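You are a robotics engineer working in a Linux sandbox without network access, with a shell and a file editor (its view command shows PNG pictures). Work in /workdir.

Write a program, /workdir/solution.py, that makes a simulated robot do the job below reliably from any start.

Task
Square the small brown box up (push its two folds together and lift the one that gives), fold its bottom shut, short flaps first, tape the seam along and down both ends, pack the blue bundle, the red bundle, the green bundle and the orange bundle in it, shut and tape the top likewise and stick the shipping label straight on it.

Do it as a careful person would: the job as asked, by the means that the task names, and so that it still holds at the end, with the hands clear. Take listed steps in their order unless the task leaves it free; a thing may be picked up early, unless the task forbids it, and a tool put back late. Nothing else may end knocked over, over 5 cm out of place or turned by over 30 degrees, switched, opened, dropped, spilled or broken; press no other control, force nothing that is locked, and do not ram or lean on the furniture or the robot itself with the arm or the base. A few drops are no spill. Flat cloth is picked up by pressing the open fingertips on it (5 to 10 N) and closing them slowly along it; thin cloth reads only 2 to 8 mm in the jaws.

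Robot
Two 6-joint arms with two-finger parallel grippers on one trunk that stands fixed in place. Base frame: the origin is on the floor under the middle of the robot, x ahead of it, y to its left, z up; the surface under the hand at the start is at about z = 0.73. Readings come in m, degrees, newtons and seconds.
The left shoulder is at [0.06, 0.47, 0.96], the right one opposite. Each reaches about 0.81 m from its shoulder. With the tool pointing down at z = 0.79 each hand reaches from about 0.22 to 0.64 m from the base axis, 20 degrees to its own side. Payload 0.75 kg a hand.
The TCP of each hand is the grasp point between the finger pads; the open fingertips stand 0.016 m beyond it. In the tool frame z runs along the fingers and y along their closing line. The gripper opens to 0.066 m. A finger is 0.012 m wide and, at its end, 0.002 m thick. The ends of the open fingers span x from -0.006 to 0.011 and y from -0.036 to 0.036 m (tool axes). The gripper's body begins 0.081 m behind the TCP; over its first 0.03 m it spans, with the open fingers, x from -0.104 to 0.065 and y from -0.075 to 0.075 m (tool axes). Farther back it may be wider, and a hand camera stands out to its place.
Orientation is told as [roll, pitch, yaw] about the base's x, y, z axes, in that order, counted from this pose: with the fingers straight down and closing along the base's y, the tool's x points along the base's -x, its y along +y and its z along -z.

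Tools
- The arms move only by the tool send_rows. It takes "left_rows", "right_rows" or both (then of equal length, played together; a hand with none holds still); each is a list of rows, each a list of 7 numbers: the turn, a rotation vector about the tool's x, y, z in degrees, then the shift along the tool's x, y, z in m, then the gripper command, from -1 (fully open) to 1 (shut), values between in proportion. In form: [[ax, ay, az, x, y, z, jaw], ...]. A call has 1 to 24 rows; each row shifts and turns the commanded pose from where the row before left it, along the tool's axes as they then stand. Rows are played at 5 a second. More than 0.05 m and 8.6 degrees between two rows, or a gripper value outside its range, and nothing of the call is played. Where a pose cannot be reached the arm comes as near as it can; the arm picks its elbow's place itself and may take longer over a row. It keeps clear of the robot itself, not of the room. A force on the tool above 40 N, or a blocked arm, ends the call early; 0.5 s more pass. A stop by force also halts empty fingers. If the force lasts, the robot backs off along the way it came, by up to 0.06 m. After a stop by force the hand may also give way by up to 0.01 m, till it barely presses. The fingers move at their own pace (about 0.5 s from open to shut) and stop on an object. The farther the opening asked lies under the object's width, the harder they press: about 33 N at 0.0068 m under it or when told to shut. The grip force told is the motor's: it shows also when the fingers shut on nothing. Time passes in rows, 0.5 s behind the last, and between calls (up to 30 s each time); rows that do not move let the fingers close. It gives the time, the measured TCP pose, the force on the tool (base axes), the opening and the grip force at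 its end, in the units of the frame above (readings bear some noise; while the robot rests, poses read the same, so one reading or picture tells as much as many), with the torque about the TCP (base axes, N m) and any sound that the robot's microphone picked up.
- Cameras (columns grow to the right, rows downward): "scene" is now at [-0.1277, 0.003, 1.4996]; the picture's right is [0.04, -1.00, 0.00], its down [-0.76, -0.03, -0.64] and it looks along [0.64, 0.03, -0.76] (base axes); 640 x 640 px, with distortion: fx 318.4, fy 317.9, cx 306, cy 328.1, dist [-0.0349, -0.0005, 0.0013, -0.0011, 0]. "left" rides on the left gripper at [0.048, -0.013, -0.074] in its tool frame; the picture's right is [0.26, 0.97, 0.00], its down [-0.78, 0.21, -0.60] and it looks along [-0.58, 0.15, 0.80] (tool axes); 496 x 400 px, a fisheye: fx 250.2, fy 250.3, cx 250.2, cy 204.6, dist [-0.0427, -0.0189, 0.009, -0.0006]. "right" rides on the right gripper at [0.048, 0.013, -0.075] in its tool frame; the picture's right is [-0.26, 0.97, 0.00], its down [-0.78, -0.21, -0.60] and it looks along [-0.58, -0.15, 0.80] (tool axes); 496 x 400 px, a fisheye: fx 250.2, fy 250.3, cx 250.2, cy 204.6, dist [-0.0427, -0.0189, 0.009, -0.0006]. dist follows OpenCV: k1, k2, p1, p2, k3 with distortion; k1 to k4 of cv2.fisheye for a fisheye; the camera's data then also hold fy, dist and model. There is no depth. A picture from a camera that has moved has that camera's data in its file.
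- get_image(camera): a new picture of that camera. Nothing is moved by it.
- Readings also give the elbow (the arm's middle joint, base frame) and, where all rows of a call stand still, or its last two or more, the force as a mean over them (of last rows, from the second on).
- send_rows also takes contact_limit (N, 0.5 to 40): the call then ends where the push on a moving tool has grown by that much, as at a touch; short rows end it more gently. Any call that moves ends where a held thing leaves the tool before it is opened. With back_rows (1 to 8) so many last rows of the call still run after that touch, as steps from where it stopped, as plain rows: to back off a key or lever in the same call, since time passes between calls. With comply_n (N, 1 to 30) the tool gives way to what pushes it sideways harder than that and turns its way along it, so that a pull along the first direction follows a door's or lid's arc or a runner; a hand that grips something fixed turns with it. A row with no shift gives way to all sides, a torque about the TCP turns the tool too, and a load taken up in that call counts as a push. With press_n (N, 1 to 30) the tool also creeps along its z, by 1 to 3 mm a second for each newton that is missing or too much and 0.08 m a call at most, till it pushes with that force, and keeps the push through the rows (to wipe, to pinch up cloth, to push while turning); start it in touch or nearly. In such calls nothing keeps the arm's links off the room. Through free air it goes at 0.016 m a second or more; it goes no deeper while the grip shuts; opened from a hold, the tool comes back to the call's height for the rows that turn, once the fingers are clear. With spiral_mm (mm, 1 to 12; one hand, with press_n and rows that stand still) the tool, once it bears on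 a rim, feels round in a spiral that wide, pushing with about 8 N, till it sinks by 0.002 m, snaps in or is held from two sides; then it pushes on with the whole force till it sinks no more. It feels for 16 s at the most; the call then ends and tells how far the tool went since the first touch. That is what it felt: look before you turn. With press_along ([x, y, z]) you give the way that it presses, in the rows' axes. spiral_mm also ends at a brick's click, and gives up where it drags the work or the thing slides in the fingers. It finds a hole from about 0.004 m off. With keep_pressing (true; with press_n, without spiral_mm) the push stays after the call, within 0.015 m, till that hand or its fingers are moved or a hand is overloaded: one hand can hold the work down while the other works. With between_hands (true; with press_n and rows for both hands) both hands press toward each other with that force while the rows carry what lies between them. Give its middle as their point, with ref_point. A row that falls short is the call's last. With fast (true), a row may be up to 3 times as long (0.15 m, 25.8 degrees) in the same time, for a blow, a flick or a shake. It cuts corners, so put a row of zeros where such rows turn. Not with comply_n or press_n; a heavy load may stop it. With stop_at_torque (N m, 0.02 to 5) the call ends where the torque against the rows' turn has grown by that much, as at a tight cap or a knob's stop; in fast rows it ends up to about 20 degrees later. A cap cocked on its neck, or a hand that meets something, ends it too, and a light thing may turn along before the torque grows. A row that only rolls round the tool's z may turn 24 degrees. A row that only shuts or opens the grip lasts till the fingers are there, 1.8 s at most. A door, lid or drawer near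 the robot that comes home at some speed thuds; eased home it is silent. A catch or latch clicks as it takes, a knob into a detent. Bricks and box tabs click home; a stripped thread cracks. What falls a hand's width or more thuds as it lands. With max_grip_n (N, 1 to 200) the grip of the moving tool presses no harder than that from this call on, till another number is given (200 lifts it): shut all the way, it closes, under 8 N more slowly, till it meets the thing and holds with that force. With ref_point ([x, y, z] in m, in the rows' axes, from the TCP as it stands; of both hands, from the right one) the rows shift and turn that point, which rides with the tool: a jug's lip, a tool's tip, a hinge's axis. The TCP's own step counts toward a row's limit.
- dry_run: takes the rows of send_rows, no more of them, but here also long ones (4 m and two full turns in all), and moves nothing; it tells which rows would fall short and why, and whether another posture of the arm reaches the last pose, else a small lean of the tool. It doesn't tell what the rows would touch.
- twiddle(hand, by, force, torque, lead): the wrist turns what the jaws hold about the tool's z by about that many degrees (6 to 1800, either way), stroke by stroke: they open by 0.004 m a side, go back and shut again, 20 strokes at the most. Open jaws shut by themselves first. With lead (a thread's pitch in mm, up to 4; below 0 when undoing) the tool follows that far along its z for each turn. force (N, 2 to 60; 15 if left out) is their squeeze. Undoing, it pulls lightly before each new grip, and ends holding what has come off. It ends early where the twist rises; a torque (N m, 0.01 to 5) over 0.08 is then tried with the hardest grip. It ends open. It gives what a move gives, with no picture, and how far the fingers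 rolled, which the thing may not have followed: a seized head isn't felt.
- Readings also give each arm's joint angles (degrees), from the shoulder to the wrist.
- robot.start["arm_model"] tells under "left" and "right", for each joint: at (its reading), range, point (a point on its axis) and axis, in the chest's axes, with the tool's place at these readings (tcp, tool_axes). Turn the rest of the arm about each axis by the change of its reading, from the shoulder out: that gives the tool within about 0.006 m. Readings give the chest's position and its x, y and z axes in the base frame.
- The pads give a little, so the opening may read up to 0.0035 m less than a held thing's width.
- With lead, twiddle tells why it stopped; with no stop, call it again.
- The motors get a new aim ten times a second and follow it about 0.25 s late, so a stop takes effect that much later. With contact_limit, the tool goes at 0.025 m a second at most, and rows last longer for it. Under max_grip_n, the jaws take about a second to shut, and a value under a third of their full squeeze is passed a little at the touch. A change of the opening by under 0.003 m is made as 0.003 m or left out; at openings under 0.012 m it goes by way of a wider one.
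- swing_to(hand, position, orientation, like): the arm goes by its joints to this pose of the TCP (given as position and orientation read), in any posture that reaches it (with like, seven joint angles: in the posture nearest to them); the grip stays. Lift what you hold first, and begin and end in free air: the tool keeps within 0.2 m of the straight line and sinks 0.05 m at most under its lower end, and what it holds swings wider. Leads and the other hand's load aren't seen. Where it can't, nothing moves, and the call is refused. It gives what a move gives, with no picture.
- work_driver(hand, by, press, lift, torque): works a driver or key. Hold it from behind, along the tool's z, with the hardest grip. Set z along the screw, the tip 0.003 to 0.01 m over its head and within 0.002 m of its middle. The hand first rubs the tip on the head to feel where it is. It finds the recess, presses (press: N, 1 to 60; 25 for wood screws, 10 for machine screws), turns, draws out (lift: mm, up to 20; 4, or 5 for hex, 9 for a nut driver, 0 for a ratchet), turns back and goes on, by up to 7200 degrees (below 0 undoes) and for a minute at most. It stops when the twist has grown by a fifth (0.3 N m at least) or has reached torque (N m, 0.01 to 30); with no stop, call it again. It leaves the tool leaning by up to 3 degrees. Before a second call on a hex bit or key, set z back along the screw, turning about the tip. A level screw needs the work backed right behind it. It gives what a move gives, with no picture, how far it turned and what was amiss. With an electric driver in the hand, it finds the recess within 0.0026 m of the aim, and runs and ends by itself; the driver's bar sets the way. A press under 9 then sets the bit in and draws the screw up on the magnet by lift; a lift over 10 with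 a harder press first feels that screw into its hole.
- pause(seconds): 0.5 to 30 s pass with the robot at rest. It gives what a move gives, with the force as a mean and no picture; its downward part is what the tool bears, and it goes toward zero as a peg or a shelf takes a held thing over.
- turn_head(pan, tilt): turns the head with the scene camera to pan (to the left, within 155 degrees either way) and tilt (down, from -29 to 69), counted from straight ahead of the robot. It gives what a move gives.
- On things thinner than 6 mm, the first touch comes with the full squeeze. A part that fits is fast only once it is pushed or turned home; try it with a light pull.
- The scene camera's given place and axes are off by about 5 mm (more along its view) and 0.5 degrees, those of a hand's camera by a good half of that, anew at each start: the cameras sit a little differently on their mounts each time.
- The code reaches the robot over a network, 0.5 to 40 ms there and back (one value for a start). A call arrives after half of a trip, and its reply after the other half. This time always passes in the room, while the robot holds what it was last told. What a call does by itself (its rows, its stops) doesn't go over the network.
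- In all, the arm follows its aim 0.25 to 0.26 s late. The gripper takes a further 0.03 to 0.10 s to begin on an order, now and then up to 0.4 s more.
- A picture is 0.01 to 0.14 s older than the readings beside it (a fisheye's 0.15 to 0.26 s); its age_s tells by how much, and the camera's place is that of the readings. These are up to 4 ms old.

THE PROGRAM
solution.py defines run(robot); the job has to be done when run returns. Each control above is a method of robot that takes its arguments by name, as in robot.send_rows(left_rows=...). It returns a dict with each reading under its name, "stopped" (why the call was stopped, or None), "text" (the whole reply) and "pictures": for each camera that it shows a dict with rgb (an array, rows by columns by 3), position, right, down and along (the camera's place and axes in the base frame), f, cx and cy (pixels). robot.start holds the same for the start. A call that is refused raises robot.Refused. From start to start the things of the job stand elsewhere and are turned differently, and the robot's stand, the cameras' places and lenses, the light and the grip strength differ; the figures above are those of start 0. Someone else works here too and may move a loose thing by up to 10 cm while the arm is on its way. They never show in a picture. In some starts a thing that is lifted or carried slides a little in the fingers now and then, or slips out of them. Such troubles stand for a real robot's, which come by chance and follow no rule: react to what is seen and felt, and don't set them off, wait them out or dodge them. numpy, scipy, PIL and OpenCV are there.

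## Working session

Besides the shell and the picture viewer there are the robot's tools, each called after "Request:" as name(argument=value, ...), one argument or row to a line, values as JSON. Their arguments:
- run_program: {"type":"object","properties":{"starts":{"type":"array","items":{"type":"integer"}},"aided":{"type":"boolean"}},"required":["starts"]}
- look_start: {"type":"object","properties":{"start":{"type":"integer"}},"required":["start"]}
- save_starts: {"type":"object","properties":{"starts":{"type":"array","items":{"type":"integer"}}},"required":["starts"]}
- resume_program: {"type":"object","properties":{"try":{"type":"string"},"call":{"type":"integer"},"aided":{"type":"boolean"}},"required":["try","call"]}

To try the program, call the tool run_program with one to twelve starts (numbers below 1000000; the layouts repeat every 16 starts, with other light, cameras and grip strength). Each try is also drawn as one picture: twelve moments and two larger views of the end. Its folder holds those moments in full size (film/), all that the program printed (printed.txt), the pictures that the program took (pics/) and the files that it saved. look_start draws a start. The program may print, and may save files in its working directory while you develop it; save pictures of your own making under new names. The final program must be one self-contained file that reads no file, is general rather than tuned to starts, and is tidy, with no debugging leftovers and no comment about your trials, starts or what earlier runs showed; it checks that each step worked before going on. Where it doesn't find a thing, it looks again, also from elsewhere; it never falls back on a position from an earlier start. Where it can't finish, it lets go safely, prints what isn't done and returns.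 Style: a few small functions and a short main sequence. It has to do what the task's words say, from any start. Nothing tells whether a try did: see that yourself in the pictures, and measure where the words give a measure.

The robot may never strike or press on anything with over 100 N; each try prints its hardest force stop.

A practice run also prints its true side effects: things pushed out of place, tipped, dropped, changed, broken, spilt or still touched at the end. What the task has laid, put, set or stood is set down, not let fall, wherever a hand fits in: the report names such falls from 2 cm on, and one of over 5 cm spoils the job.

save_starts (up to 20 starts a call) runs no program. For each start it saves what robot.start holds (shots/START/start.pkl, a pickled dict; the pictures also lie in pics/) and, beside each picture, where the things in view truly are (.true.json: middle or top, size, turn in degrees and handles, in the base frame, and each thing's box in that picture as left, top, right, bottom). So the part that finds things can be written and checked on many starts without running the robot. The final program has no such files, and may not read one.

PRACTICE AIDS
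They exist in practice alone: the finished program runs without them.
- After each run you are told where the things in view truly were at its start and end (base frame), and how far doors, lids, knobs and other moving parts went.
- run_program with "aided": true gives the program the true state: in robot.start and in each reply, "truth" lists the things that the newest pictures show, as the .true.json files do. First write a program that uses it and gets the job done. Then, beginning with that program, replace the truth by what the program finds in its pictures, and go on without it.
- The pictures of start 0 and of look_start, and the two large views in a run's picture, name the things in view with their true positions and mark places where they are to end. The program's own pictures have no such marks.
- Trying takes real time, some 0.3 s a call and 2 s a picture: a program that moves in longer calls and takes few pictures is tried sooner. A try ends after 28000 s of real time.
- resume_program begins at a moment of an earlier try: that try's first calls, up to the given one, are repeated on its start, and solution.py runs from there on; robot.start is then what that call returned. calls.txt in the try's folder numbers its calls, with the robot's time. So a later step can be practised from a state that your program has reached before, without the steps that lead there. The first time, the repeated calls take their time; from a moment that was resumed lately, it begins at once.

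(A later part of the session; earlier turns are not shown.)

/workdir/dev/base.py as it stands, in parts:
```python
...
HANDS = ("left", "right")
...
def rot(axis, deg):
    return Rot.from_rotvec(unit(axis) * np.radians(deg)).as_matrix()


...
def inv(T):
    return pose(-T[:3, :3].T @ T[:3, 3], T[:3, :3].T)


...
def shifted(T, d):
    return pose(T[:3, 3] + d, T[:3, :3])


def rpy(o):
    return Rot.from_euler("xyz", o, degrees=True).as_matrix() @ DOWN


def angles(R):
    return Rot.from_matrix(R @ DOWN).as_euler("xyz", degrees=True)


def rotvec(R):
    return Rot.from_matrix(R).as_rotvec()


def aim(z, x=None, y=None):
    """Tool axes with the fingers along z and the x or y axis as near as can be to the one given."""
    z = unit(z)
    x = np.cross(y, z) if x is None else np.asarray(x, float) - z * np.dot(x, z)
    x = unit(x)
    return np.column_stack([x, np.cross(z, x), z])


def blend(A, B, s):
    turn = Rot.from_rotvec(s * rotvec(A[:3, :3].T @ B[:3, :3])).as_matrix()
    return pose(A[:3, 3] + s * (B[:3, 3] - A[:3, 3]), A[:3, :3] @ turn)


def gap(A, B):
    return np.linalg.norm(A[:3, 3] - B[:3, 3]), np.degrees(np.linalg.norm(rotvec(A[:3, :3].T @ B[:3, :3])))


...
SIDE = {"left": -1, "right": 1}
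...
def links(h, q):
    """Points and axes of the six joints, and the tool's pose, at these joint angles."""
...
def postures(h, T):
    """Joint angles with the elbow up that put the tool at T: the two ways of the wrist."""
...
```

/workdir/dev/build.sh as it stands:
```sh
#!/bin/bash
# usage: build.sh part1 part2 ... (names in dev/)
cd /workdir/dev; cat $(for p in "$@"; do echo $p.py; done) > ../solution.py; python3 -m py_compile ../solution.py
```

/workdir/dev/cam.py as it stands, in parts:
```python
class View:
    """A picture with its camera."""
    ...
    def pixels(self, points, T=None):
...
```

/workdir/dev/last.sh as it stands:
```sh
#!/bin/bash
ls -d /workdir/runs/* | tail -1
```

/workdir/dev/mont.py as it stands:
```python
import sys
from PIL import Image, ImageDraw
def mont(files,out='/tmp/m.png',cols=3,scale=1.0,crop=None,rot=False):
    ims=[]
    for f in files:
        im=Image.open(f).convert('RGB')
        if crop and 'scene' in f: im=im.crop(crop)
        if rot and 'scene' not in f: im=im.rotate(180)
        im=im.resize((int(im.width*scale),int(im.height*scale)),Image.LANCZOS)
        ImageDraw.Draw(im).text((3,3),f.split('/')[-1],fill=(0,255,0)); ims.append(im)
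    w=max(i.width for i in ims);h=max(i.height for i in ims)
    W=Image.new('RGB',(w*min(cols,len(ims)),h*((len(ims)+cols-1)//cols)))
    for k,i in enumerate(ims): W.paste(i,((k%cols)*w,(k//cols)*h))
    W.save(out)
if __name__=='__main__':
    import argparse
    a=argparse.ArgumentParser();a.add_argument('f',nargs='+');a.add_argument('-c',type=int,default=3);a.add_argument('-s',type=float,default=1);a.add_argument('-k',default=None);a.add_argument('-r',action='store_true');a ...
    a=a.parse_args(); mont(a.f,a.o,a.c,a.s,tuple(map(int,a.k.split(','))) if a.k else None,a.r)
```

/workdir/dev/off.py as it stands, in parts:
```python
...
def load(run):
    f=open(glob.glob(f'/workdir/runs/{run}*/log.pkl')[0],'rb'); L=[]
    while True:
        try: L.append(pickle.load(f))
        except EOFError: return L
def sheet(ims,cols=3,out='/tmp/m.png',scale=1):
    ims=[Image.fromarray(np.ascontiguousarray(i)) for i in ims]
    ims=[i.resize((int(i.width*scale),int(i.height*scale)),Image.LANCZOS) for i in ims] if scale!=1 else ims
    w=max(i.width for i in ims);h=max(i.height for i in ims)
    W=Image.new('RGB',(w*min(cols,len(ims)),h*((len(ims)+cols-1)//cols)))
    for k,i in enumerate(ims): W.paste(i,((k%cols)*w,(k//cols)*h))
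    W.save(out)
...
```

```bash
cd /workdir
cat > dev/motion.py <<'EOF'


class Failed(Exception):
    """A step that could not be done."""


def weight(h, q):
    """The moment of the arm's own weight about each joint, in units of its own."""
    points, axes, T = links(h, q)
    masses = ((0.9, points[2], 1), (1.0, points[3], 2), (1.2, points[3] + 0.1 * T[:3, 2], 5))
    return sum(m * np.einsum("ij,ij->i", np.cross(c - points, -Z), axes) * (np.arange(6) <= last) for m, c, last in masses)


def lag(h, q, way):
    """How far each joint comes to rest behind its command, after moving this way."""
    g = weight(h, q)
    return way * np.array([0.3, 0.08 + 0.55 * abs(g[1]), 0.46, 0.17, 0.14, 0.28]) - g * [0, 1.03, 0.85, 4.2, 3.5, 0]


class Arm:
    def __init__(self, name):
        self.name = name
        self.jaw = -1.0
        self.way, self.trim, self.offset = np.zeros(6), np.zeros(6), np.zeros(6)
        self.q = self.goal = self.told = None

    def true(self, q):
        return links(self.name, q + self.offset)[2]

    def solve(self, T, near):
        found = postures(self.name, T)
        if not found:
            raise Failed(f"the {self.name} hand does not reach {np.round(T[:3, 3], 3)}")
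        return min((q - self.offset for q in found), key=lambda q: np.abs(q - near).sum())

    def row(self, T):
        """The row that takes the tool to T, with the joints' lag allowed for."""
        q = self.solve(T, self.q)
        self.way = np.clip(self.way + (q - self.q) / 0.2, -1, 1)
        told = links(self.name, q + lag(self.name, q, self.way) + self.trim)[2]
        step = inv(self.told) @ told
        self.q, self.goal, self.told = q, T, told
        return [*map(float, np.degrees(rotvec(step[:3, :3]))), *map(float, step[:3, 3]), float(self.jaw)]


class Rig:
    """The robot with what its hands were last told."""

    def __init__(self, robot):
        self.robot = robot
        self.read = dict(robot.start)
        self.arm = {h: Arm(h) for h in HANDS}

    def call(self, name, **args):
        reply = getattr(self.robot, name)(**args)
        if name != "dry_run":
            self.read.update(reply)
        return reply

    def reading(self, h):
        return pose(self.read[h + "_position"], rpy(self.read[h + "_orientation"]))

    def joints(self, h):
        coarse = np.delete(self.read[h + "_joint angles"], 2)
        fine = [q for q in postures(h, self.reading(h)) if np.abs(q - coarse).max() < 0.5]
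        return fine[0] if fine else coarse

    def pose(self, h):
        return self.arm[h].true(self.joints(h))

    def goal(self, h):
        return self.arm[h].goal

    def force(self, h):
        return np.array(self.read[h + "_contact_force"])

    def opening(self, h):
        return self.read[h + "_opening"]

    def picture(self, camera):
        return self.call("get_image", camera=camera)["pictures"][camera]

    def swing(self, h, T, near=None):
        """Goes to T by the joints, through free air; this also makes the commanded pose known."""
        arm = self.arm[h]
        q = arm.solve(T, self.joints(h) if near is None else near)
        arm.way, arm.trim = np.clip((q - self.joints(h)) / 2, -1, 1), np.zeros(6)
        arm.q, arm.goal, arm.told = q, T, links(h, q + lag(h, q, arm.way))[2]
        return self.call("swing_to", hand=h, position=arm.told[:3, 3].tolist(), orientation=angles(arm.told[:3, :3]).tolist(),
                         like=np.insert(q, 2, 0).tolist())["stopped"]

    def play(self, paths, **options):
        """Sends one row for each pose of the paths; tells why it stopped, if it did."""
        count = max(len(p) for p in paths.values())
        for first in range(0, count, 24):
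            args, line = {}, {}
            for h, path in paths.items():
                arm, args[h + "_rows"] = self.arm[h], []
                line[h] = [arm.told]
                for i in range(first, min(first + 24, count)):
                    args[h + "_rows"].append(arm.row(path[min(i, len(path) - 1)]))
                    line[h].append(arm.told)
            stopped = self.call("send_rows", **args, **options)["stopped"]
            if stopped:
                for h in paths:
                    self.halted(h, line[h] if "row's line" in stopped else None)
                return stopped
        return None

    def halted(self, h, line):
        arm, now = self.arm[h], self.reading(h)
        if line:
            marks = [blend(A, B, s) for A, B in zip(line, line[1:]) for s in np.linspace(0, 1, 40)]
            now = min(marks, key=lambda T: np.dot(gap(T, now), [1, 0.001]))
        arm.q, arm.goal, arm.told = self.joints(h), self.pose(h), now

    def move(self, speed=0.18, spin=35.0, options=None, **ways):
        """Takes the hands through their waypoints together."""
        ways = {h: [self.goal(h)] + (list(w) if isinstance(w, list) else [w]) for h, w in ways.items()}
        legs = max(len(w) for w in ways.values()) - 1
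        ways = {h: w + [w[-1]] * (legs + 1 - len(w)) for h, w in ways.items()}
        cost = [max(max(d / speed, a / spin) for d, a in (gap(w[i], w[i + 1]) for w in ways.values())) for i in range(legs)]
        clock = np.concatenate([[0], np.cumsum(np.maximum(cost, 1e-6))])
        count = max(1, int(np.ceil(clock[-1] * 5)))
        where = np.interp(np.linspace(0, clock[-1], count + 1)[1:], clock, np.arange(legs + 1))
        leg = np.minimum(where.astype(int), legs - 1)
        return self.play({h: [blend(w[i], w[i + 1], s - i) for i, s in zip(leg, where)] for h, w in ways.items()}, **(options or {}))

    def settle(self, *hands, within=0.0015, tries=3):
        """Trims the joints till the hands, in free air, rest at their goals."""
        for _ in range(tries):
            off = [h for h in hands if np.dot(gap(self.pose(h), self.goal(h)), [1, 0.001]) > within]
            if not off:
                return
            for h in off:
                arm = self.arm[h]
                miss = arm.q - self.joints(h)
                arm.way = np.where(np.abs(miss) > 0.12, np.clip(arm.way + np.sign(miss), -1, 1), arm.way)
                arm.trim = np.clip(arm.trim + 0.8 * miss, -3, 3)
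            self.play({h: [self.goal(h)] for h in off})

    def grip(self, h, jaw, **options):
        self.arm[h].jaw = jaw
        self.play({h: [self.goal(h)] * 2}, **options)
        return self.opening(h)
EOF
cat > dev/devtools.py <<'EOF'

import pickle, os, time, sys, builtins, glob
np.set_printoptions(precision=4, suppress=True, linewidth=200)
def print(*a):
    with open('out.txt', 'a') as f: builtins.print(*a, file=f)
_call, _play = Rig.call, Rig.play
def _dump(self):
    e = getattr(self, '_entry', None)
    if e is None: return
    e['arm'] = {h: dict(self.arm[h].__dict__) for h in HANDS}
    e['mem'] = pickle.dumps(getattr(self, 'mem', None))
    with open('log.pkl', 'ab') as f: pickle.dump(e, f)
    self._entry = None
def _logged(self, name, **args):
    reply = _call(self, name, **args)
    self.n = getattr(self, 'n', 0) + 1
    e = dict(n=self.n, name=name, args=args, read={k: v for k, v in self.read.items() if k not in ('pictures', 'arm_model')})
    if name == 'get_image': e['pic'] = reply['pictures'][args['camera']]; e['camera'] = args['camera']
    self._entry = e
    if reply['stopped']: print('   STOP', self.n, reply['stopped'][:95])
    if 'sound' in reply.get('text', '') or 'heard' in reply.get('text', ''): print('   SOUND', self.n, [l for l in reply['text'].split('\n') if 'sound' in l or 'heard' in l])
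    if not (reply['stopped'] and name == 'send_rows'): _dump(self)
    return reply
def _played(self, *a, **k):
    out = _play(self, *a, **k); _dump(self); return out
Rig.call, Rig.play = _logged, _played
def show(r, tag='', hands=HANDS):
    for h in hands:
        T = r.pose(h); e = np.round((T[:3,3]-r.goal(h)[:3,3])*1000).astype(int)
        print(f"[{getattr(r,'n',0)}] {tag} {h[0]} p={np.round(T[:3,3],3)} err={e} {gap(T,r.goal(h))[1]:.1f}d F={np.round(r.force(h)).astype(int)} o={r.opening(h)} q={np.round(r.joints(h)).astype(int)}")
def truth(r, look='scene'):
    if look: r.picture(look)
    return {t['name'].replace('small brown box ', ''): t for t in r.read.get('truth', [])}
def brief(t):
    a = sorted((''.join(w[0] for w in k.split()[:2]).replace('bb','Bb').replace('bt','Bt').replace('bw','Bw'), round(v['now'])) for k, v in t.items() if 'now' in v)
    print('   truth', ' '.join(f'{k}{v}' for k, v in a), [(v['centre'], v['yaw'], v.get('tilt')) for k, v in t.items() if k == 'small brown box'])
def P(p, o=(0, 0, 0)): return pose(p, rpy(o))
def tip(p, R): return pose(np.asarray(p, float) - 0.016 * R[:, 2], R)
def resume(robot, run, n):
    r = Rig(robot)
    f = open(glob.glob(f'/workdir/runs/{run}*/log.pkl')[0], 'rb')
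    while True:
        e = pickle.load(f)
        with open('log.pkl', 'ab') as g: pickle.dump({k: v for k, v in e.items() if k != 'pic'}, g)
        if e['n'] == n: break
    for h in HANDS: r.arm[h].__dict__.update(e['arm'][h])
    r.n, r.mem = n, pickle.loads(e['mem'])
    r.read = {**e['read'], **robot.start}
    return r
def begin(robot):
    r = Rig(robot)
    for h in HANDS: r.swing(h, P([0.33, -0.33 * SIDE[h], 1.05]))
    return r
def lean(h, a, b=0):
    s = SIDE[h]; return rot(Y, b) @ aim([0, s*np.sin(np.radians(a)), -np.cos(np.radians(a))], x=[0, -s, 0])
EOF
cat > dev/e3.py <<'EOF'
def run(robot):
    r = begin(robot)
    x=0.43; xr=0.415; yl=0.136; yr=-0.257
    r.grip('right',1)
    r.move(left=tip([x,yl+0.012,0.9],lean('left',0)), right=tip([xr,yr-0.015,0.85],lean('right',15))); show(r)
    r.move(left=tip([x,yl+0.012,0.75],lean('left',0)), right=tip([xr,yr-0.015,0.75],lean('right',15)),speed=0.1); show(r)
    r.settle(*HANDS); show(r)
    r.move(left=tip([x,yl+0.008,0.732],lean('left',0)), right=tip([xr,yr-0.012,0.733],lean('right',15)),speed=0.03); show(r)
    r.move(right=shifted(r.goal('right'),[0,0.04,0]),options=dict(contact_limit=7)); show(r,'push')
    for c in ['left','right']: r.picture(c)
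    brief(truth(r))
    T0=r.goal('right'); 
    for th in [5,10,20,30,45,60]:
        a=np.radians(th)
        r.move(right=shifted(T0,[0,0.165*(1-np.cos(a))+0.005+0.01*np.sin(a),0.155*np.sin(a)]),speed=0.05); show(r,f'th{th}',['right'])
        brief(truth(r))
        if th in (10,30): r.picture('right')
EOF
dev/build.sh base motion devtools e3
```

```text
(no output)
```

Request:
run_program(
  starts=[2],
  aided=true,
)

```text
start 2: the program ran to its end; ended at 20 s after 24 calls; force stops 0; side effects: none; picture: runs/006_start2/film.png
truly, at the start (base frame, m): small brown box middle [0.446, 0.022, 0.732], turned -90.0 degrees; blue bundle middle [0.331, 0.26, 0.78], turned -88.0 degrees; small brown box inside top [0.391, 0.022, 0.816], turned -90.0 degrees; red bundle middle [0.433, 0.305, 0.78], turned 116.0 degrees; green bundle middle [0.531, 0.269, 0.78], turned -101.0 degrees; orange bundle middle [0.657, 0.312, 0.78], turned -161.0 degrees; shipping label middle [0.521, -0.34, 0.805], turned -90.0 degrees; small brown box back bottom flap middle [0.343, -0.142, 0.741], turned to 0.0 degrees (shut 90.0, open 0.0); small brown box back wall middle [0.446, -0.142, 0.741], turned to 178.0 degrees (shut 90.0, open 0.0); small brown box front bottom flap middle [0.343, 0.022, 0.732], turned to 0.0 degrees (shut 90.0, open 0.0); small brown box left bottom flap middle [0.347, 0.05, 0.739], turned to 0.0 degrees (shut 90.0, open 0.0); small brown box left wall middle [0.446, 0.05, 0.739], turned to 2.0 degrees (shut 90.0, open 0.0); small brown box back top flap middle [0.549, -0.142, 0.741], turned to 0.0 degrees (shut 90.0, open 0.0); small brown box front top flap middle [0.549, 0.022, 0.732], turned to 0.0 degrees (shut 90.0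, open 0.0); small brown box left top flap middle [0.545, 0.05, 0.739], turned to 0.0 degrees (shut 90.0, open 0.0); label feeder middle [0.547, -0.34, 0.767], turned -90.0 degrees
truly, at the end (base frame, m): small brown box middle [0.446, 0.022, 0.732], turned -90.0 degrees; blue bundle middle [0.331, 0.26, 0.78], turned -88.0 degrees; small brown box inside top [0.391, 0.022, 0.816], turned -90.0 degrees; red bundle middle [0.433, 0.305, 0.78], turned 116.0 degrees; green bundle middle [0.531, 0.269, 0.78], turned -101.0 degrees; orange bundle middle [0.657, 0.312, 0.78], turned -161.0 degrees; shipping label middle [0.521, -0.34, 0.805], turned -90.0 degrees; small brown box left wall middle [0.446, 0.05, 0.739], turned to 2.0 degrees (shut 90.0, open 0.0); small brown box left bottom flap middle [0.347, 0.05, 0.739], turned to 0.0 degrees (shut 90.0, open 0.0); small brown box front bottom flap middle [0.343, 0.022, 0.732], turned to 0.0 degrees (shut 90.0, open 0.0); small brown box back wall middle [0.446, -0.142, 0.741], turned to 178.0 degrees (shut 90.0, open 0.0); small brown box left top flap middle [0.545, 0.05, 0.739], turned to 0.0 degrees (shut 90.0, open 0.0); small brown box back bottom flap middle [0.343, -0.142, 0.741], turned to 0.0 degrees (shut 90.0, open 0.0); small brown box front top flap middle [0.549, 0.022, 0.732], turned to 0.0 degrees (shut 90.0, open 0.0); small brown box back top flap middle [0.549, -0.142, 0.741], turned to 0.0 degrees (shut 90.0, open 0.0); label feeder middle [0.547, -0.34, 0.767], turned -90.0 degrees
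truly, parts that move: small brown box back bottom flap turns from 90 (shut) to 0 (open) degrees: 0 at the start, 0 to 0 on the way, 0 at the end; small brown box back wall turns from 90 (shut) to 0 (open) degrees: 178 at the start, 178 to 178 on the way, 178 at the end; small brown box front bottom flap turns from 90 (shut) to 0 (open) degrees: 0 at the start, 0 to 0 on the way, 0 at the end; small brown box left bottom flap turns from 90 (shut) to 0 (open) degrees: 0 at the start, 0 to 0 on the way, 0 at the end; small brown box left wall turns from 90 (shut) to 0 (open) degrees: 2 at the start, 2 to 2 on the way, 2 at the end; small brown box back top flap turns from 90 (shut) to 0 (open) degrees: 0 at the start, 0 to 0 on the way, 0 at the end; small brown box front top flap turns from 90 (shut) to 0 (open) degrees: 0 at the start, 0 to 0 on the way, 0 at the end; small brown box left top flap turns from 90 (shut) to 0 (open) degrees: 0 at the start, 0 to 0 on the way, 0 at the end
```

```bash
cd /workdir; D=$(dev/last.sh); cut -c1-190 $D/out.txt; python3 dev/mont.py $(ls $D/pics/*.png | sed -n '4,$p' | grep -v scene) $(ls $D/pics/*scene.png | tail -4) -r -k 100,180,596,580 -s 0.8 -c 4
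```

```text
[4]  l p=[0.429 0.149 0.917] err=[-1  1  1] 0.4d F=[-7  7  0] o=0.066 q=[ 41  29  75   0  76 -49]
[4]  r p=[ 0.415 -0.277  0.866] err=[ 0 -1  0] 0.3d F=[-6 -1  1] o=0.0 q=[ 22  15 110  18  50 -79]
[5]  l p=[0.43  0.148 0.766] err=[0 0 0] 0.1d F=[ 1 -1  2] o=0.066 q=[ 41  42  83   0  54 -49]
[5]  r p=[ 0.415 -0.277  0.766] err=[ 0 -1  0] 0.3d F=[0 1 3] o=0.0 q=[ 22  29 113  25  35 -88]
[5]  l p=[0.43  0.148 0.766] err=[0 0 0] 0.1d F=[ 1 -1  2] o=0.066 q=[ 41  42  83   0  54 -49]
[5]  r p=[ 0.415 -0.277  0.766] err=[ 0 -1  0] 0.3d F=[0 1 3] o=0.0 q=[ 22  29 113  25  35 -88]
[6]  l p=[0.43  0.144 0.748] err=[0 0 0] 0.4d F=[-7  6  2] o=0.066 q=[ 41  45  82   0  53 -49]
[6]  r p=[ 0.416 -0.274  0.749] err=[ 1 -1  1] 0.2d F=[-4 -2  4] o=0.0 q=[ 22  31 113  26  33 -89]
   STOP 7 stopped in row 1 (right hand): the force on the tool changed by as much as was asked; the comma
[7] push l p=[0.43  0.144 0.748] err=[0 0 0] 0.4d F=[0 2 0] o=0.066 q=[ 41  45  82   0  53 -49]
[7] push r p=[ 0.418 -0.268  0.749] err=[0 0 0] 0.0d F=[3 3 1] o=0.0 q=[ 23  32 112  26  33 -89]
   truth Bb0 Bw178 fb0 lb0 lt0 lw2 rb0 rw2 [([0.446, 0.022, 0.732], -90.0, 0)]
[11] th5 r p=[ 0.419 -0.262  0.763] err=[ 1 -1  0] 0.2d F=[ 0 -1 -4] o=0.0 q=[ 23  30 111  25  35 -86]
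   truth Bb0 Bw178 fb0 lb0 lt0 lw2 rb0 rw2 [([0.446, 0.022, 0.732], -90.0, 0)]
[13] th10 r p=[ 0.418 -0.259  0.776] err=[ 0 -1  0] 0.2d F=[-1  0 -6] o=0.0 q=[ 24  28 111  23  37 -84]
   truth Bb0 Bw178 fb0 lb0 lt0 lw2 rb0 rw2 [([0.446, 0.022, 0.732], -90.0, 0)]
[16] th20 r p=[ 0.419 -0.25   0.803] err=[ 1 -1  1] 0.1d F=[ 0 -1 -4] o=0.0 q=[ 25  25 109  21  41 -81]
   truth Bb0 Bw178 fb0 lb0 lt0 lw2 rb0 rt0 rw2 [([0.446, 0.022, 0.732], -90.0, 0)]
[18] th30 r p=[ 0.419 -0.236  0.827] err=[1 0 1] 0.1d F=[ 0  0 -5] o=0.0 q=[ 27  23 107  19  45 -76]
   truth Bb0 Bw178 fb0 ft0 lb0 lt0 lw2 rb0 rw2 [([0.446, 0.022, 0.732], -90.0, 0)]
[21] th45 r p=[ 0.418 -0.208  0.859] err=[ 0 -1  0] 0.2d F=[ 1  1 -4] o=0.0 q=[ 30  21 102  17  50 -70]
   truth Bb0 Bw178 fb0 ft0 lb0 lt0 lw2 rb0 rw2 [([0.446, 0.022, 0.732], -90.0, 0)]
[23] th60 r p=[ 0.418 -0.173  0.884] err=[ 0 -1  1] 0.2d F=[-5 -4  0] o=0.0 q=[ 34  22  96  15  54 -64]
   truth Bb0 Bw178 fb0 ft0 lb0 lt0 lw2 rb0 rw2 [([0.446, 0.022, 0.732], -90.0, 0)]
```

View /tmp/m.png

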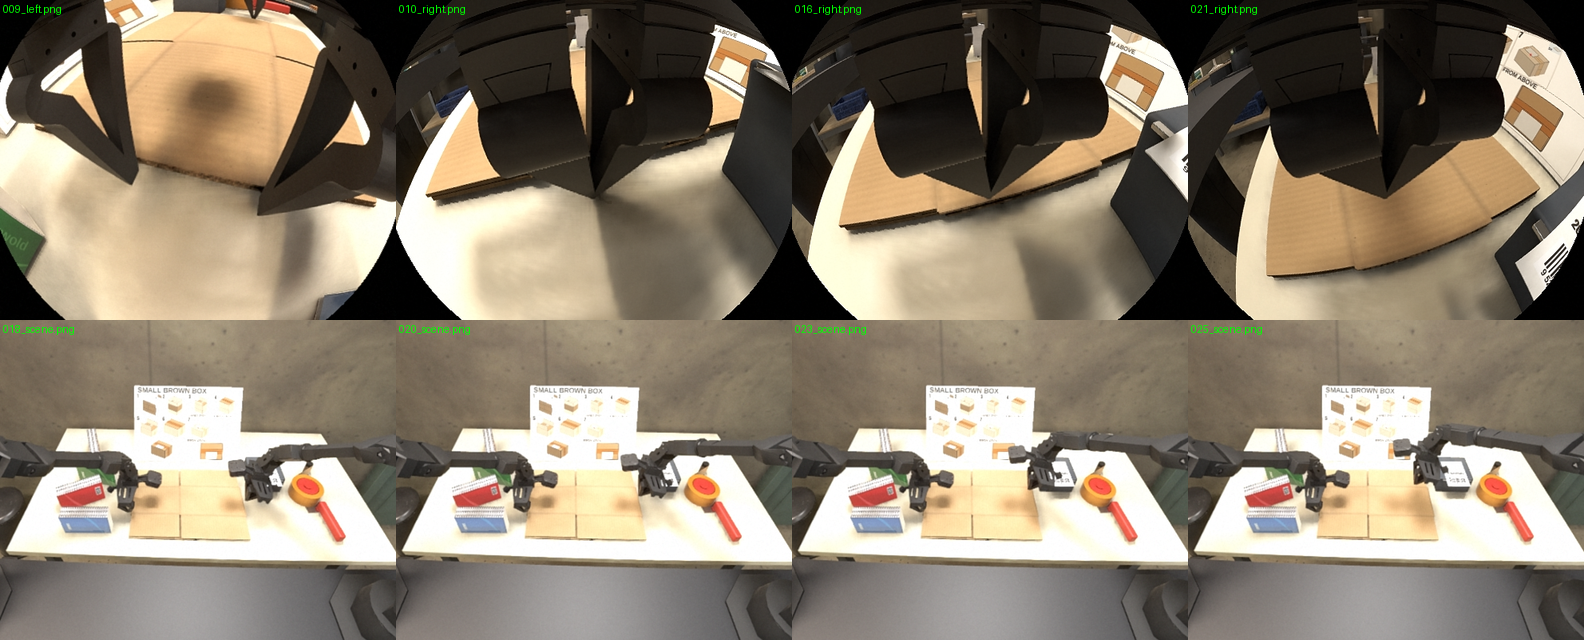

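```bash
cd /workdir; cat > dev/e3.py <<'EOF'
def run(robot):
    r = resume(robot,'006',6)
    for k in range(8):
        r.move(right=shifted(r.goal('right'),[0,0.005,0]),speed=0.02); show(r,'push')
        if (r.goal('right')-r.pose('right'))[1,3]>0.004: break
    for c in ['left','right']: r.picture(c)
    brief(truth(r))
    T0=r.goal('right'); 
    for th in [5,10,20,30,45,60]:
        a=np.radians(th)
        r.move(right=shifted(T0,[0,0.165*(1-np.cos(a))+0.01*np.sin(a),0.155*np.sin(a)]),speed=0.05); show(r,f'th{th}',['right'])
        brief(truth(r))
        if th in (10,30): r.picture('right')
EOF
dev/build.sh base motion devtools e3
cat > dev/see.sh <<'EOF'
#!/bin/bash
# see.sh [run] : print out.txt and montage of logged pictures
cd /workdir; D=${1:-$(dev/last.sh)}; cut -c1-200 $D/out.txt; python3 dev/see.py $(basename $D) "${@:2}"
EOF
cat > dev/see.py <<'EOF'
exec(open('/workdir/dev/off.py').read())
import sys, argparse
a=argparse.ArgumentParser(); a.add_argument('run'); a.add_argument('-n',default=None); a.add_argument('-c',type=int,default=4); a.add_argument('-s',type=float,default=0.8); a.add_argument('-l',type=int,default=12); a.add_argument('-k',default=None); a.add_argument('-z',type=float,default=1.6)
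a=a.parse_args()
L=[e for e in load(a.run) if 'pic' in e and (a.k is None or e['camera'] in a.k)]
if a.n: L=[e for e in L if e['n'] in eval(a.n)]
ims=[]
for e in L[-a.l:]:
    v=View(e['pic'])
    if e['camera']=='scene':
        c=v.pixels(np.array([.42,-.03,.86])); s=a.z
        im=cv2.warpAffine(v.rgb,np.array([[s,0,248-s*c[0]],[0,s,200-s*c[1]]]),(496,400),flags=cv2.INTER_CUBIC)
    else: im=np.ascontiguousarray(v.rgb[::-1,::-1])
    cv2.putText(im,f"{e['n']}{e['camera'][0]}",(3,16),0,0.6,(0,255,0),2); ims.append(im)
if ims: sheet(ims,a.c,scale=a.s)
EOF
chmod +x dev/see.sh
```

```text
(no output)
```

Request:
resume_program(
  try="006_start2",
  call=6,
  aided=true,
)

```text
start 2: the program ran to its end; ended at 20 s after 19 calls; force stops 0; side effects: none; picture: runs/007_start2/film.png
truly, at the start (base frame, m): small brown box middle [0.446, 0.022, 0.732], turned -90.0 degrees; blue bundle middle [0.331, 0.26, 0.78], turned -88.0 degrees; small brown box inside top [0.391, 0.022, 0.816], turned -90.0 degrees; red bundle middle [0.433, 0.305, 0.78], turned 116.0 degrees; green bundle middle [0.531, 0.269, 0.78], turned -101.0 degrees; orange bundle middle [0.657, 0.312, 0.78], turned -161.0 degrees; shipping label middle [0.521, -0.34, 0.805], turned -90.0 degrees; small brown box back bottom flap middle [0.343, -0.142, 0.741], turned to 0.0 degrees (shut 90.0, open 0.0); small brown box back wall middle [0.446, -0.142, 0.741], turned to 178.0 degrees (shut 90.0, open 0.0); small brown box front bottom flap middle [0.343, 0.022, 0.732], turned to 0.0 degrees (shut 90.0, open 0.0); small brown box left bottom flap middle [0.347, 0.05, 0.739], turned to 0.0 degrees (shut 90.0, open 0.0); small brown box left wall middle [0.446, 0.05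, 0.739], turned to 2.0 degrees (shut 90.0, open 0.0); small brown box back top flap middle [0.549, -0.142, 0.741], turned to 0.0 degrees (shut 90.0, open 0.0); small brown box front top flap middle [0.549, 0.022, 0.732], turned to 0.0 degrees (shut 90.0, open 0.0); small brown box left top flap middle [0.545, 0.05, 0.739], turned to 0.0 degrees (shut 90.0, open 0.0); label feeder middle [0.547, -0.34, 0.767], turned -90.0 degrees
truly, at the end (base frame, m): small brown box middle [0.446, 0.022, 0.732], turned -90.0 degrees; blue bundle middle [0.331, 0.26, 0.78], turned -88.0 degrees; small brown box inside top [0.391, 0.022, 0.816], turned -90.0 degrees; red bundle middle [0.433, 0.305, 0.78], turned 116.0 degrees; green bundle middle [0.531, 0.269, 0.78], turned -101.0 degrees; orange bundle middle [0.657, 0.312, 0.78], turned -161.0 degrees; shipping label middle [0.521, -0.34, 0.805], turned -90.0 degrees; small brown box left wall middle [0.446, 0.05, 0.739], turned to 2.0 degrees (shut 90.0, open 0.0); small brown box left bottom flap middle [0.347, 0.05, 0.739], turned to 0.0 degrees (shut 90.0, open 0.0); small brown box left top flap middle [0.545, 0.05, 0.739], turned to 0.0 degrees (shut 90.0, open 0.0); small brown box front bottom flap middle [0.343, 0.022, 0.732], turned to 0.0 degrees (shut 90.0, open 0.0); small brown box back wall middle [0.446, -0.142, 0.741], turned to 178.0 degrees (shut 90.0, open 0.0); small brown box back bottom flap middle [0.343, -0.142, 0.741], turned to 0.0 degrees (shut 90.0, open 0.0); small brown box front top flap middle [0.549, 0.022, 0.732], turned to 0.0 degrees (shut 90.0, open 0.0); small brown box back top flap middle [0.549, -0.142, 0.741], turned to 0.0 degrees (shut 90.0, open 0.0); label feeder middle [0.547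, -0.34, 0.767], turned -90.0 degrees
truly, parts that move: small brown box back bottom flap turns from 90 (shut) to 0 (open) degrees: 0 at the start, 0 to 0 on the way, 0 at the end; small brown box back wall turns from 90 (shut) to 0 (open) degrees: 178 at the start, 178 to 178 on the way, 178 at the end; small brown box front bottom flap turns from 90 (shut) to 0 (open) degrees: 0 at the start, 0 to 0 on the way, 0 at the end; small brown box left bottom flap turns from 90 (shut) to 0 (open) degrees: 0 at the start, 0 to 0 on the way, 0 at the end; small brown box left wall turns from 90 (shut) to 0 (open) degrees: 2 at the start, 2 to 2 on the way, 2 at the end; small brown box back top flap turns from 90 (shut) to 0 (open) degrees: 0 at the start, 0 to 0 on the way, 0 at the end; small brown box front top flap turns from 90 (shut) to 0 (open) degrees: 0 at the start, 0 to 0 on the way, 0 at the end; small brown box left top flap turns from 90 (shut) to 0 (open) degrees: 0 at the start, 0 to 0 on the way, 0 at the end
```

```bash
cd /workdir; dev/see.sh
```

```text
[7] push l p=[0.431 0.144 0.748] err=[1 0 0] 0.3d F=[-4  5  2] o=0.066 q=[ 41  45  82   0  53 -49]
[7] push r p=[ 0.418 -0.271  0.749] err=[ 3 -3  1] 0.5d F=[-6 -5  5] o=0.0 q=[ 22  32 112  26  33 -89]
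[8] push l p=[0.431 0.144 0.748] err=[1 0 0] 0.3d F=[-6  6  2] o=0.066 q=[ 41  45  82   0  53 -49]
[8] push r p=[ 0.418 -0.269  0.749] err=[ 3 -6  1] 0.7d F=[-5 -6  5] o=0.0 q=[ 23  32 112  26  33 -88]
   truth Bb0 Bw178 fb0 lb0 lt0 lw2 rb0 rt0 [([0.446, 0.022, 0.732], -90.0, 0)]
[12] th5 r p=[ 0.416 -0.261  0.763] err=[1 1 1] 0.3d F=[ 0  0 -5] o=0.0 q=[ 24  30 111  25  35 -86]
   truth Bb0 Bw178 fb0 lb0 lt0 lw2 rb0 rt0 [([0.446, 0.022, 0.732], -90.0, 0)]
[14] th10 r p=[ 0.416 -0.259  0.775] err=[1 0 0] 0.3d F=[-1 -1 -5] o=0.0 q=[ 24  28 111  23  37 -84]
   truth Bb0 Bw178 fb0 lb0 lt0 lw2 rb0 rt0 [([0.446, 0.022, 0.732], -90.0, 0)]
[17] th20 r p=[ 0.416 -0.25   0.802] err=[1 0 1] 0.2d F=[ 1  0 -3] o=0.0 q=[ 25  25 110  21  41 -81]
   truth Bb0 Bw178 fb0 lb0 lt0 lw2 rb0 rt0 rw2 [([0.446, 0.022, 0.732], -90.0, 0)]
[19] th30 r p=[ 0.416 -0.236  0.827] err=[1 0 1] 0.2d F=[ 0  1 -4] o=0.0 q=[ 27  23 108  19  44 -76]
   truth Bb0 Bw178 fb0 ft0 lb0 lt0 lw2 rb0 rw2 [([0.446, 0.022, 0.732], -90.0, 0)]
[22] th45 r p=[ 0.415 -0.208  0.859] err=[0 0 1] 0.3d F=[ 1  0 -5] o=0.0 q=[ 31  21 103  17  50 -70]
   truth Bb0 Bw178 fb0 ft0 lb0 lt0 lw2 rb0 rw2 [([0.446, 0.022, 0.732], -90.0, 0)]
[24] th60 r p=[ 0.415 -0.172  0.884] err=[0 0 1] 0.1d F=[-6 -4 -1] o=0.0 q=[ 35  22  96  15  54 -63]
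   truth Bb0 Bw178 fb0 ft0 lb0 lt0 lw2 rb0 rw2 [([0.446, 0.022, 0.732], -90.0, 0)]
```

View /tmp/m.png

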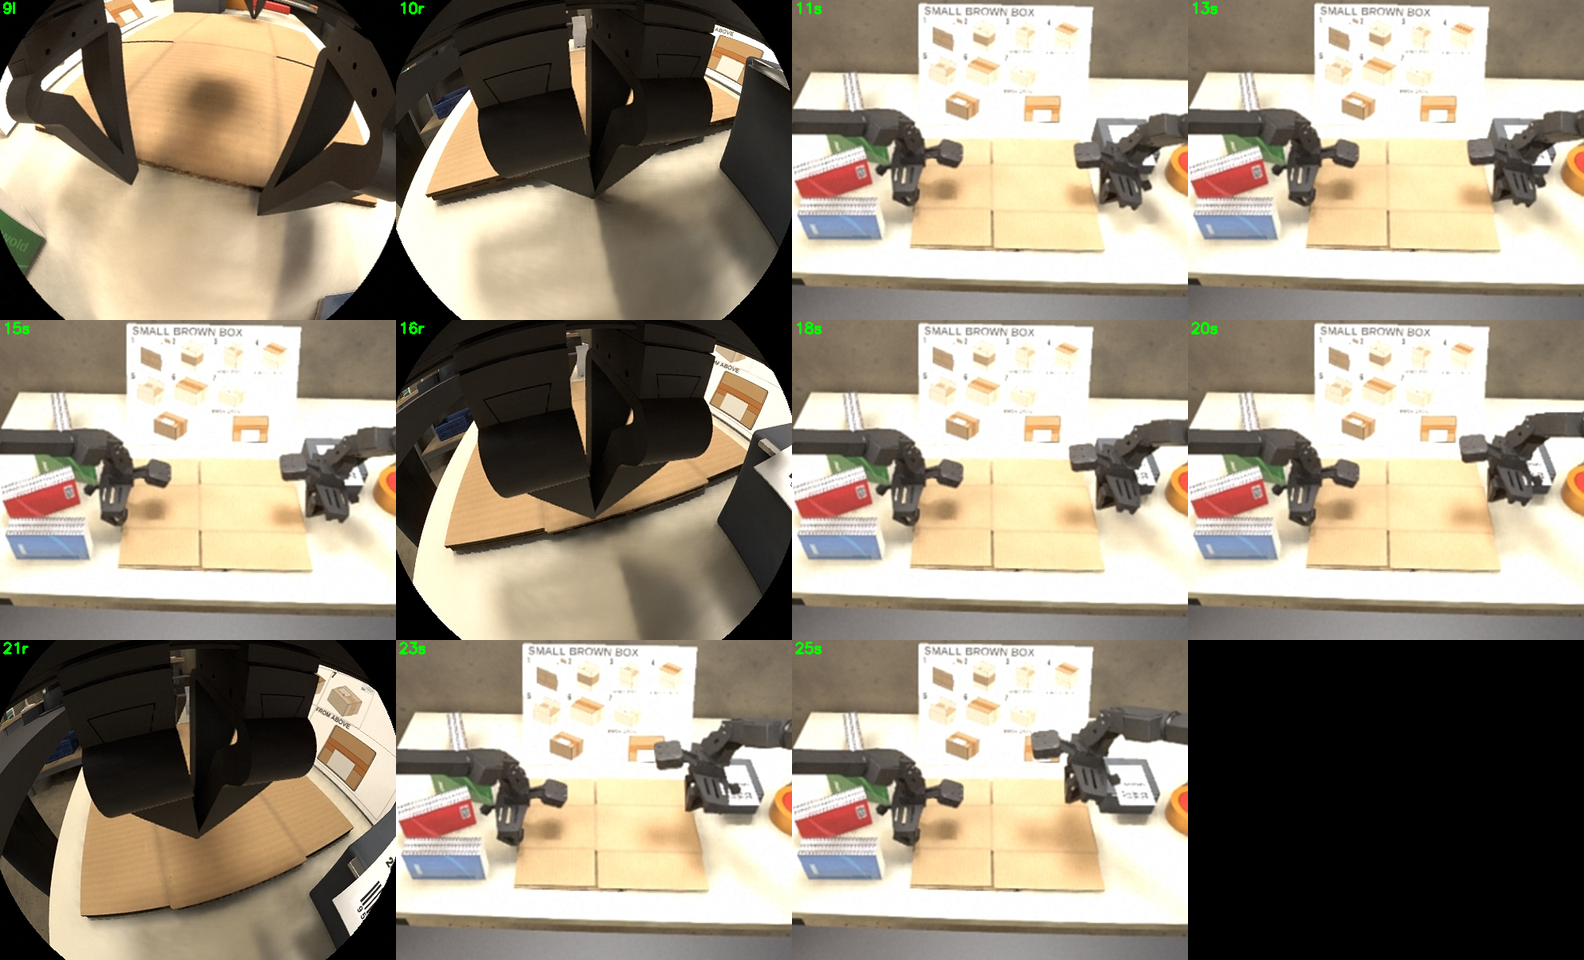

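```bash
cd /workdir; cat > dev/e3.py <<'EOF'
def run(robot):
    r = resume(robot,'006',6)
    r.move(right=shifted(r.goal('right'),[0,0.005,0.003]),speed=0.02)
    for k in range(8):
        r.move(right=shifted(r.goal('right'),[0,0.005,0]),speed=0.02); show(r,'push')
        if (r.goal('right')-r.pose('right'))[1,3]>0.007: break
    for c in ['left','right']: r.picture(c)
    brief(truth(r))
    T0=r.goal('right'); 
    for th in [5,10,20,30,45,60]:
        a=np.radians(th)
        r.move(right=shifted(T0,[0,0.165*(1-np.cos(a))+0.01*np.sin(a),0.155*np.sin(a)]),speed=0.05); show(r,f'th{th}',['right'])
        brief(truth(r))
        if th in (10,30): r.picture('right')
EOF
dev/build.sh base motion devtools e3
```

```text
(no output)
```

Request:
resume_program(
  try="006_start2",
  call=6,
  aided=true,
)

```text
start 2: the program ran to its end; ended at 24 s after 23 calls; force stops 0; side effects: ship right is still touched; ship left is still touched; picture: runs/008_start2/film.png
truly, at the start (base frame, m): small brown box middle [0.446, 0.022, 0.732], turned -90.0 degrees; blue bundle middle [0.331, 0.26, 0.78], turned -88.0 degrees; small brown box inside top [0.391, 0.022, 0.816], turned -90.0 degrees; red bundle middle [0.433, 0.305, 0.78], turned 116.0 degrees; green bundle middle [0.531, 0.269, 0.78], turned -101.0 degrees; orange bundle middle [0.657, 0.312, 0.78], turned -161.0 degrees; shipping label middle [0.521, -0.34, 0.805], turned -90.0 degrees; small brown box back bottom flap middle [0.343, -0.142, 0.741], turned to 0.0 degrees (shut 90.0, open 0.0); small brown box back wall middle [0.446, -0.142, 0.741], turned to 178.0 degrees (shut 90.0, open 0.0); small brown box front bottom flap middle [0.343, 0.022, 0.732], turned to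 0.0 degrees (shut 90.0, open 0.0); small brown box left bottom flap middle [0.347, 0.05, 0.739], turned to 0.0 degrees (shut 90.0, open 0.0); small brown box left wall middle [0.446, 0.05, 0.739], turned to 2.0 degrees (shut 90.0, open 0.0); small brown box back top flap middle [0.549, -0.142, 0.741], turned to 0.0 degrees (shut 90.0, open 0.0); small brown box front top flap middle [0.549, 0.022, 0.732], turned to 0.0 degrees (shut 90.0, open 0.0); small brown box left top flap middle [0.545, 0.05, 0.739], turned to 0.0 degrees (shut 90.0, open 0.0); label feeder middle [0.547, -0.34, 0.767], turned -90.0 degrees
truly, at the end (base frame, m): small brown box middle [0.472, 0.059, 0.771], turned -86.0 degrees; blue bundle middle [0.331, 0.26, 0.78], turned -88.0 degrees; small brown box inside top [0.415, 0.086, 0.85], turned -86.0 degrees; red bundle middle [0.433, 0.305, 0.78], turned 116.0 degrees; green bundle middle [0.531, 0.269, 0.78], turned -101.0 degrees; orange bundle middle [0.657, 0.312, 0.78], turned -161.0 degrees; shipping label middle [0.521, -0.34, 0.805], turned -90.0 degrees; small brown box left wall middle [0.47, 0.088, 0.767], turned to 2.0 degrees (shut 90.0, open 0.0); small brown box right wall middle [0.484, -0.119, 0.842], turned to 2.0 degrees (shut 90.0, open 0.0); small brown box right bottom flap middle [0.385, -0.126, 0.842], turned to -0.0 degrees (shut 90.0, open 0.0); small brown box left bottom flap middle [0.371, 0.081, 0.767], turned to 0.0 degrees (shut 90.0, open 0.0); small brown box back wall middle [0.482, -0.091, 0.839], turned to 178.0 degrees (shut 90.0, open 0.0); small brown box back bottom flap middle [0.379, -0.098, 0.839], turned to 0.0 degrees (shut 90.0, open 0.0); small brown box front bottom flap middle [0.369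, 0.053, 0.771], turned to 0.0 degrees (shut 90.0, open 0.0); small brown box left top flap middle [0.568, 0.094, 0.767], turned to 0.0 degrees (shut 90.0, open 0.0); small brown box front top flap middle [0.574, 0.066, 0.771], turned to 0.0 degrees (shut 90.0, open 0.0)
truly, parts that move: small brown box back bottom flap turns from 90 (shut) to 0 (open) degrees: 0 at the start, 0 to 0 on the way, 0 at the end; small brown box back wall turns from 90 (shut) to 0 (open) degrees: 178 at the start, 178 to 178 on the way, 178 at the end; small brown box front bottom flap turns from 90 (shut) to 0 (open) degrees: 0 at the start, 0 to 0 on the way, 0 at the end; small brown box left bottom flap turns from 90 (shut) to 0 (open) degrees: 0 at the start, 0 to 0 on the way, 0 at the end; small brown box left wall turns from 90 (shut) to 0 (open) degrees: 2 at the start, 2 to 2 on the way, 2 at the end; small brown box back top flap turns from 90 (shut) to 0 (open) degrees: 0 at the start, 0 to 0 on the way, 0 at the end; small brown box front top flap turns from 90 (shut) to 0 (open) degrees: 0 at the start, 0 to 0 on the way, 0 at the end; small brown box left top flap turns from 90 (shut) to 0 (open) degrees: 0 at the start, 0 to 0 on the way, 0 at the end
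```

```bash
cd /workdir; dev/see.sh
```

```text
[8] push l p=[0.431 0.144 0.748] err=[1 0 0] 0.3d F=[-5  6  2] o=0.066 q=[ 41  45  82   0  53 -49]
[8] push r p=[ 0.416 -0.264  0.752] err=[ 1 -1  1] 0.1d F=[-5 -3  1] o=0.0 q=[ 24  31 112  25  34 -87]
[9] push l p=[0.431 0.144 0.748] err=[1 0 0] 0.3d F=[-4  6  2] o=0.066 q=[ 41  45  82   0  53 -49]
[9] push r p=[ 0.416 -0.259  0.752] err=[ 1 -1  0] 0.2d F=[-5 -4  2] o=0.0 q=[ 24  32 111  25  33 -86]
[10] push l p=[0.431 0.144 0.748] err=[1 0 0] 0.3d F=[-5  6  3] o=0.066 q=[ 41  45  82   0  53 -49]
[10] push r p=[ 0.416 -0.256  0.751] err=[ 1 -3  0] 0.4d F=[-5 -6  2] o=0.0 q=[ 25  32 111  25  34 -85]
[11] push l p=[0.431 0.144 0.748] err=[1 0 0] 0.4d F=[-4  7  2] o=0.066 q=[ 41  45  82   0  53 -49]
[11] push r p=[ 0.418 -0.255  0.751] err=[ 3 -7  0] 0.7d F=[-6 -6  2] o=0.0 q=[ 25  32 110  24  34 -85]
[12] push l p=[0.432 0.147 0.748] err=[2 3 0] 0.5d F=[-5  8  4] o=0.066 q=[ 41  45  82   0  53 -49]
[12] push r p=[ 0.419 -0.253  0.751] err=[  4 -10   0] 1.1d F=[-5 -7  3] o=0.0 q=[ 25  32 110  24  34 -83]
   truth Bb0 Bw178 fb0 lb0 lt0 lw2 rb0 rw2 [([0.452, 0.031, 0.732], -89.0, 0)]
[16] th5 r p=[ 0.419 -0.252  0.763] err=[  4 -10  -2] 1.2d F=[ 0 -5 -6] o=0.0 q=[ 25  31 110  23  36 -82]
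   truth Bb0 Bw178 fb0 lb0 lt0 lw2 rb0 rw2 [([0.453, 0.031, 0.735], -89.0, 2)]
[18] th10 r p=[ 0.419 -0.25   0.776] err=[  4 -11  -2] 1.3d F=[ 0 -6 -5] o=0.0 q=[ 25  29 109  21  38 -80]
   truth Bb0 Bw178 fb0 lb0 lt0 lw2 rb0 rw2 [([0.453, 0.032, 0.739], -89.0, 4)]
[21] th20 r p=[ 0.421 -0.245  0.802] err=[  6 -15  -3] 1.7d F=[ 0 -8 -4] o=0.0 q=[ 26  26 108  19  41 -77]
   truth Bb0 Bw178 fb0 lb0 lt0 lw2 rb0 rw2 [([0.455, 0.034, 0.746], -88.0, 8)]
[23] th30 r p=[ 0.425 -0.238  0.827] err=[ 10 -22  -2] 2.3d F=[  0 -11  -3] o=0.0 q=[ 27  24 105  17  46 -73]
   truth Bb0 Bw178 fb0 ft0 lb0 lt0 lw2 rb0 rw2 [([0.457, 0.038, 0.753], -88.0, 11)]
[26] th45 r p=[ 0.433 -0.221  0.861] err=[ 18 -33   0] 3.6d F=[  0 -16   1] o=0.0 q=[ 29  22 100  14  51 -67]
   truth Bb0 Bw178 fb0 ft0 lb0 lt0 lw2 rb0 rw2 [([0.463, 0.047, 0.764], -87.0, 17)]
[28] th60 r p=[ 0.446 -0.202  0.886] err=[ 31 -50   1] 5.3d F=[ -6 -26   6] o=0.0 q=[ 31  23  93  12  56 -61]
   truth Bb0 Bw178 fb0 ft0 lb0 lt0 lw2 rb0 rw2 [([0.472, 0.059, 0.771], -86.0, 21)]
```

View /tmp/m.png

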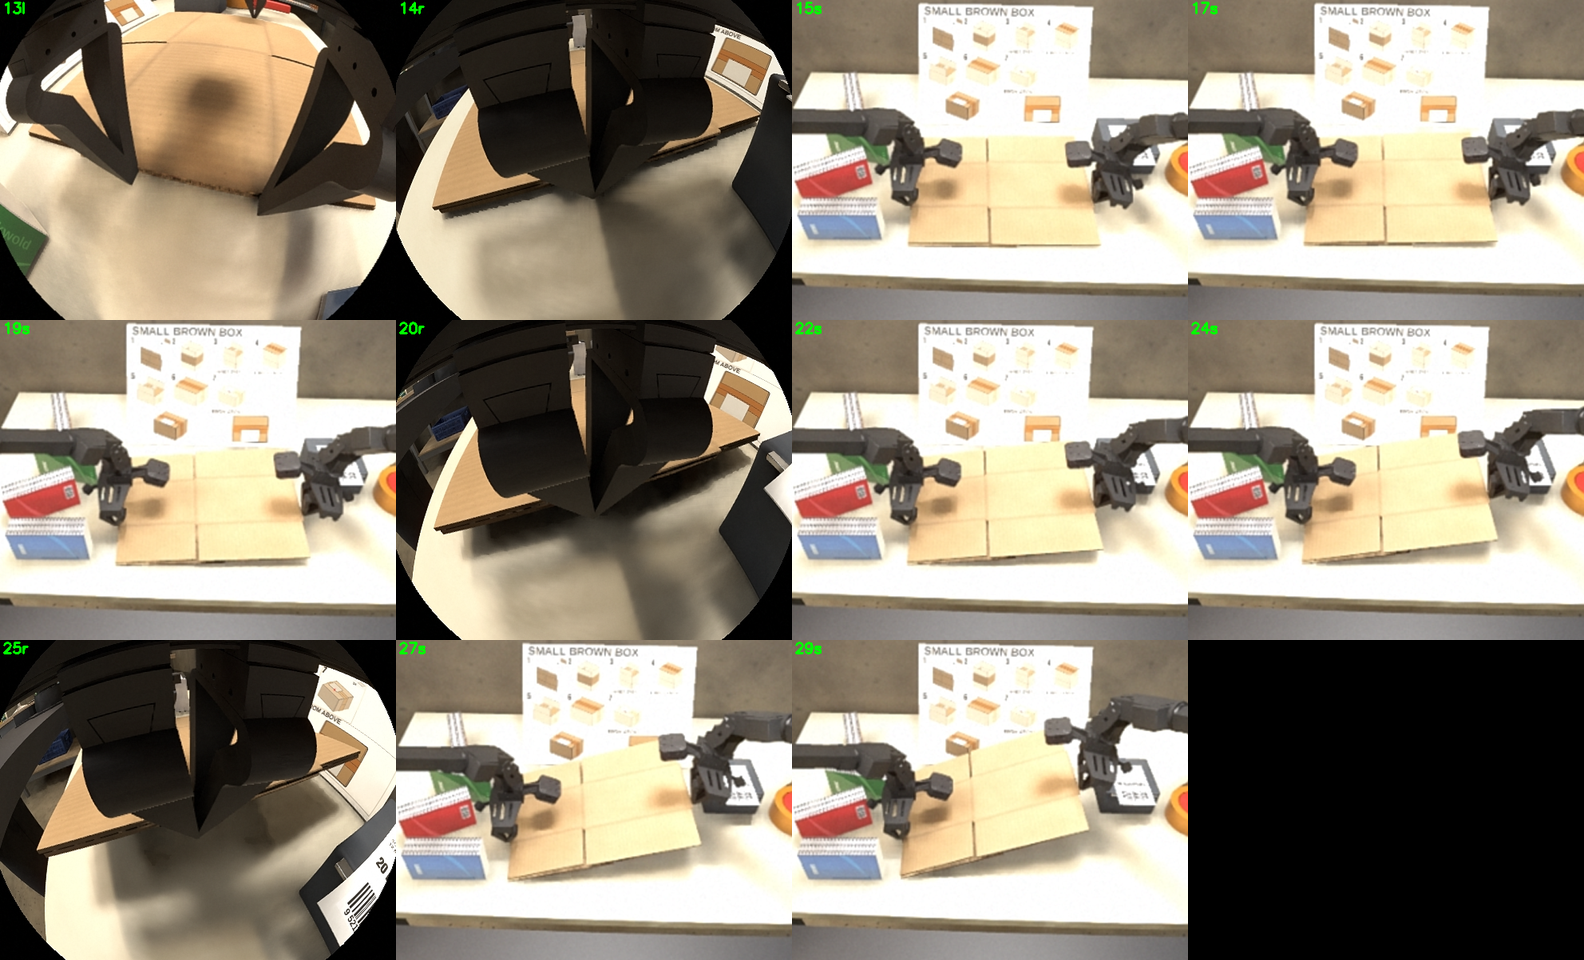

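```bash
cd /workdir; cat > dev/e3.py <<'EOF'
def run(robot):
    r = resume(robot,'008',12)
    for k in range(7):
        st=r.move(right=shifted(r.goal('right'),[-0.005,0.01,0]),left=shifted(r.goal('left'),[-0.007,-0.01,0]),speed=0.03); show(r,'push')
        brief(truth(r))
        if k in(2,4): r.picture('left'); r.picture('right')
        if st: break
    for dz in [0.005,0.005,0.01]:
        r.move(right=shifted(r.goal('right'),[0,0,dz]),speed=0.03); show(r,'lift'); brief(truth(r))
    r.picture('left'); r.picture('right')
EOF
dev/build.sh base motion devtools e3
```

```text
(no output)
```

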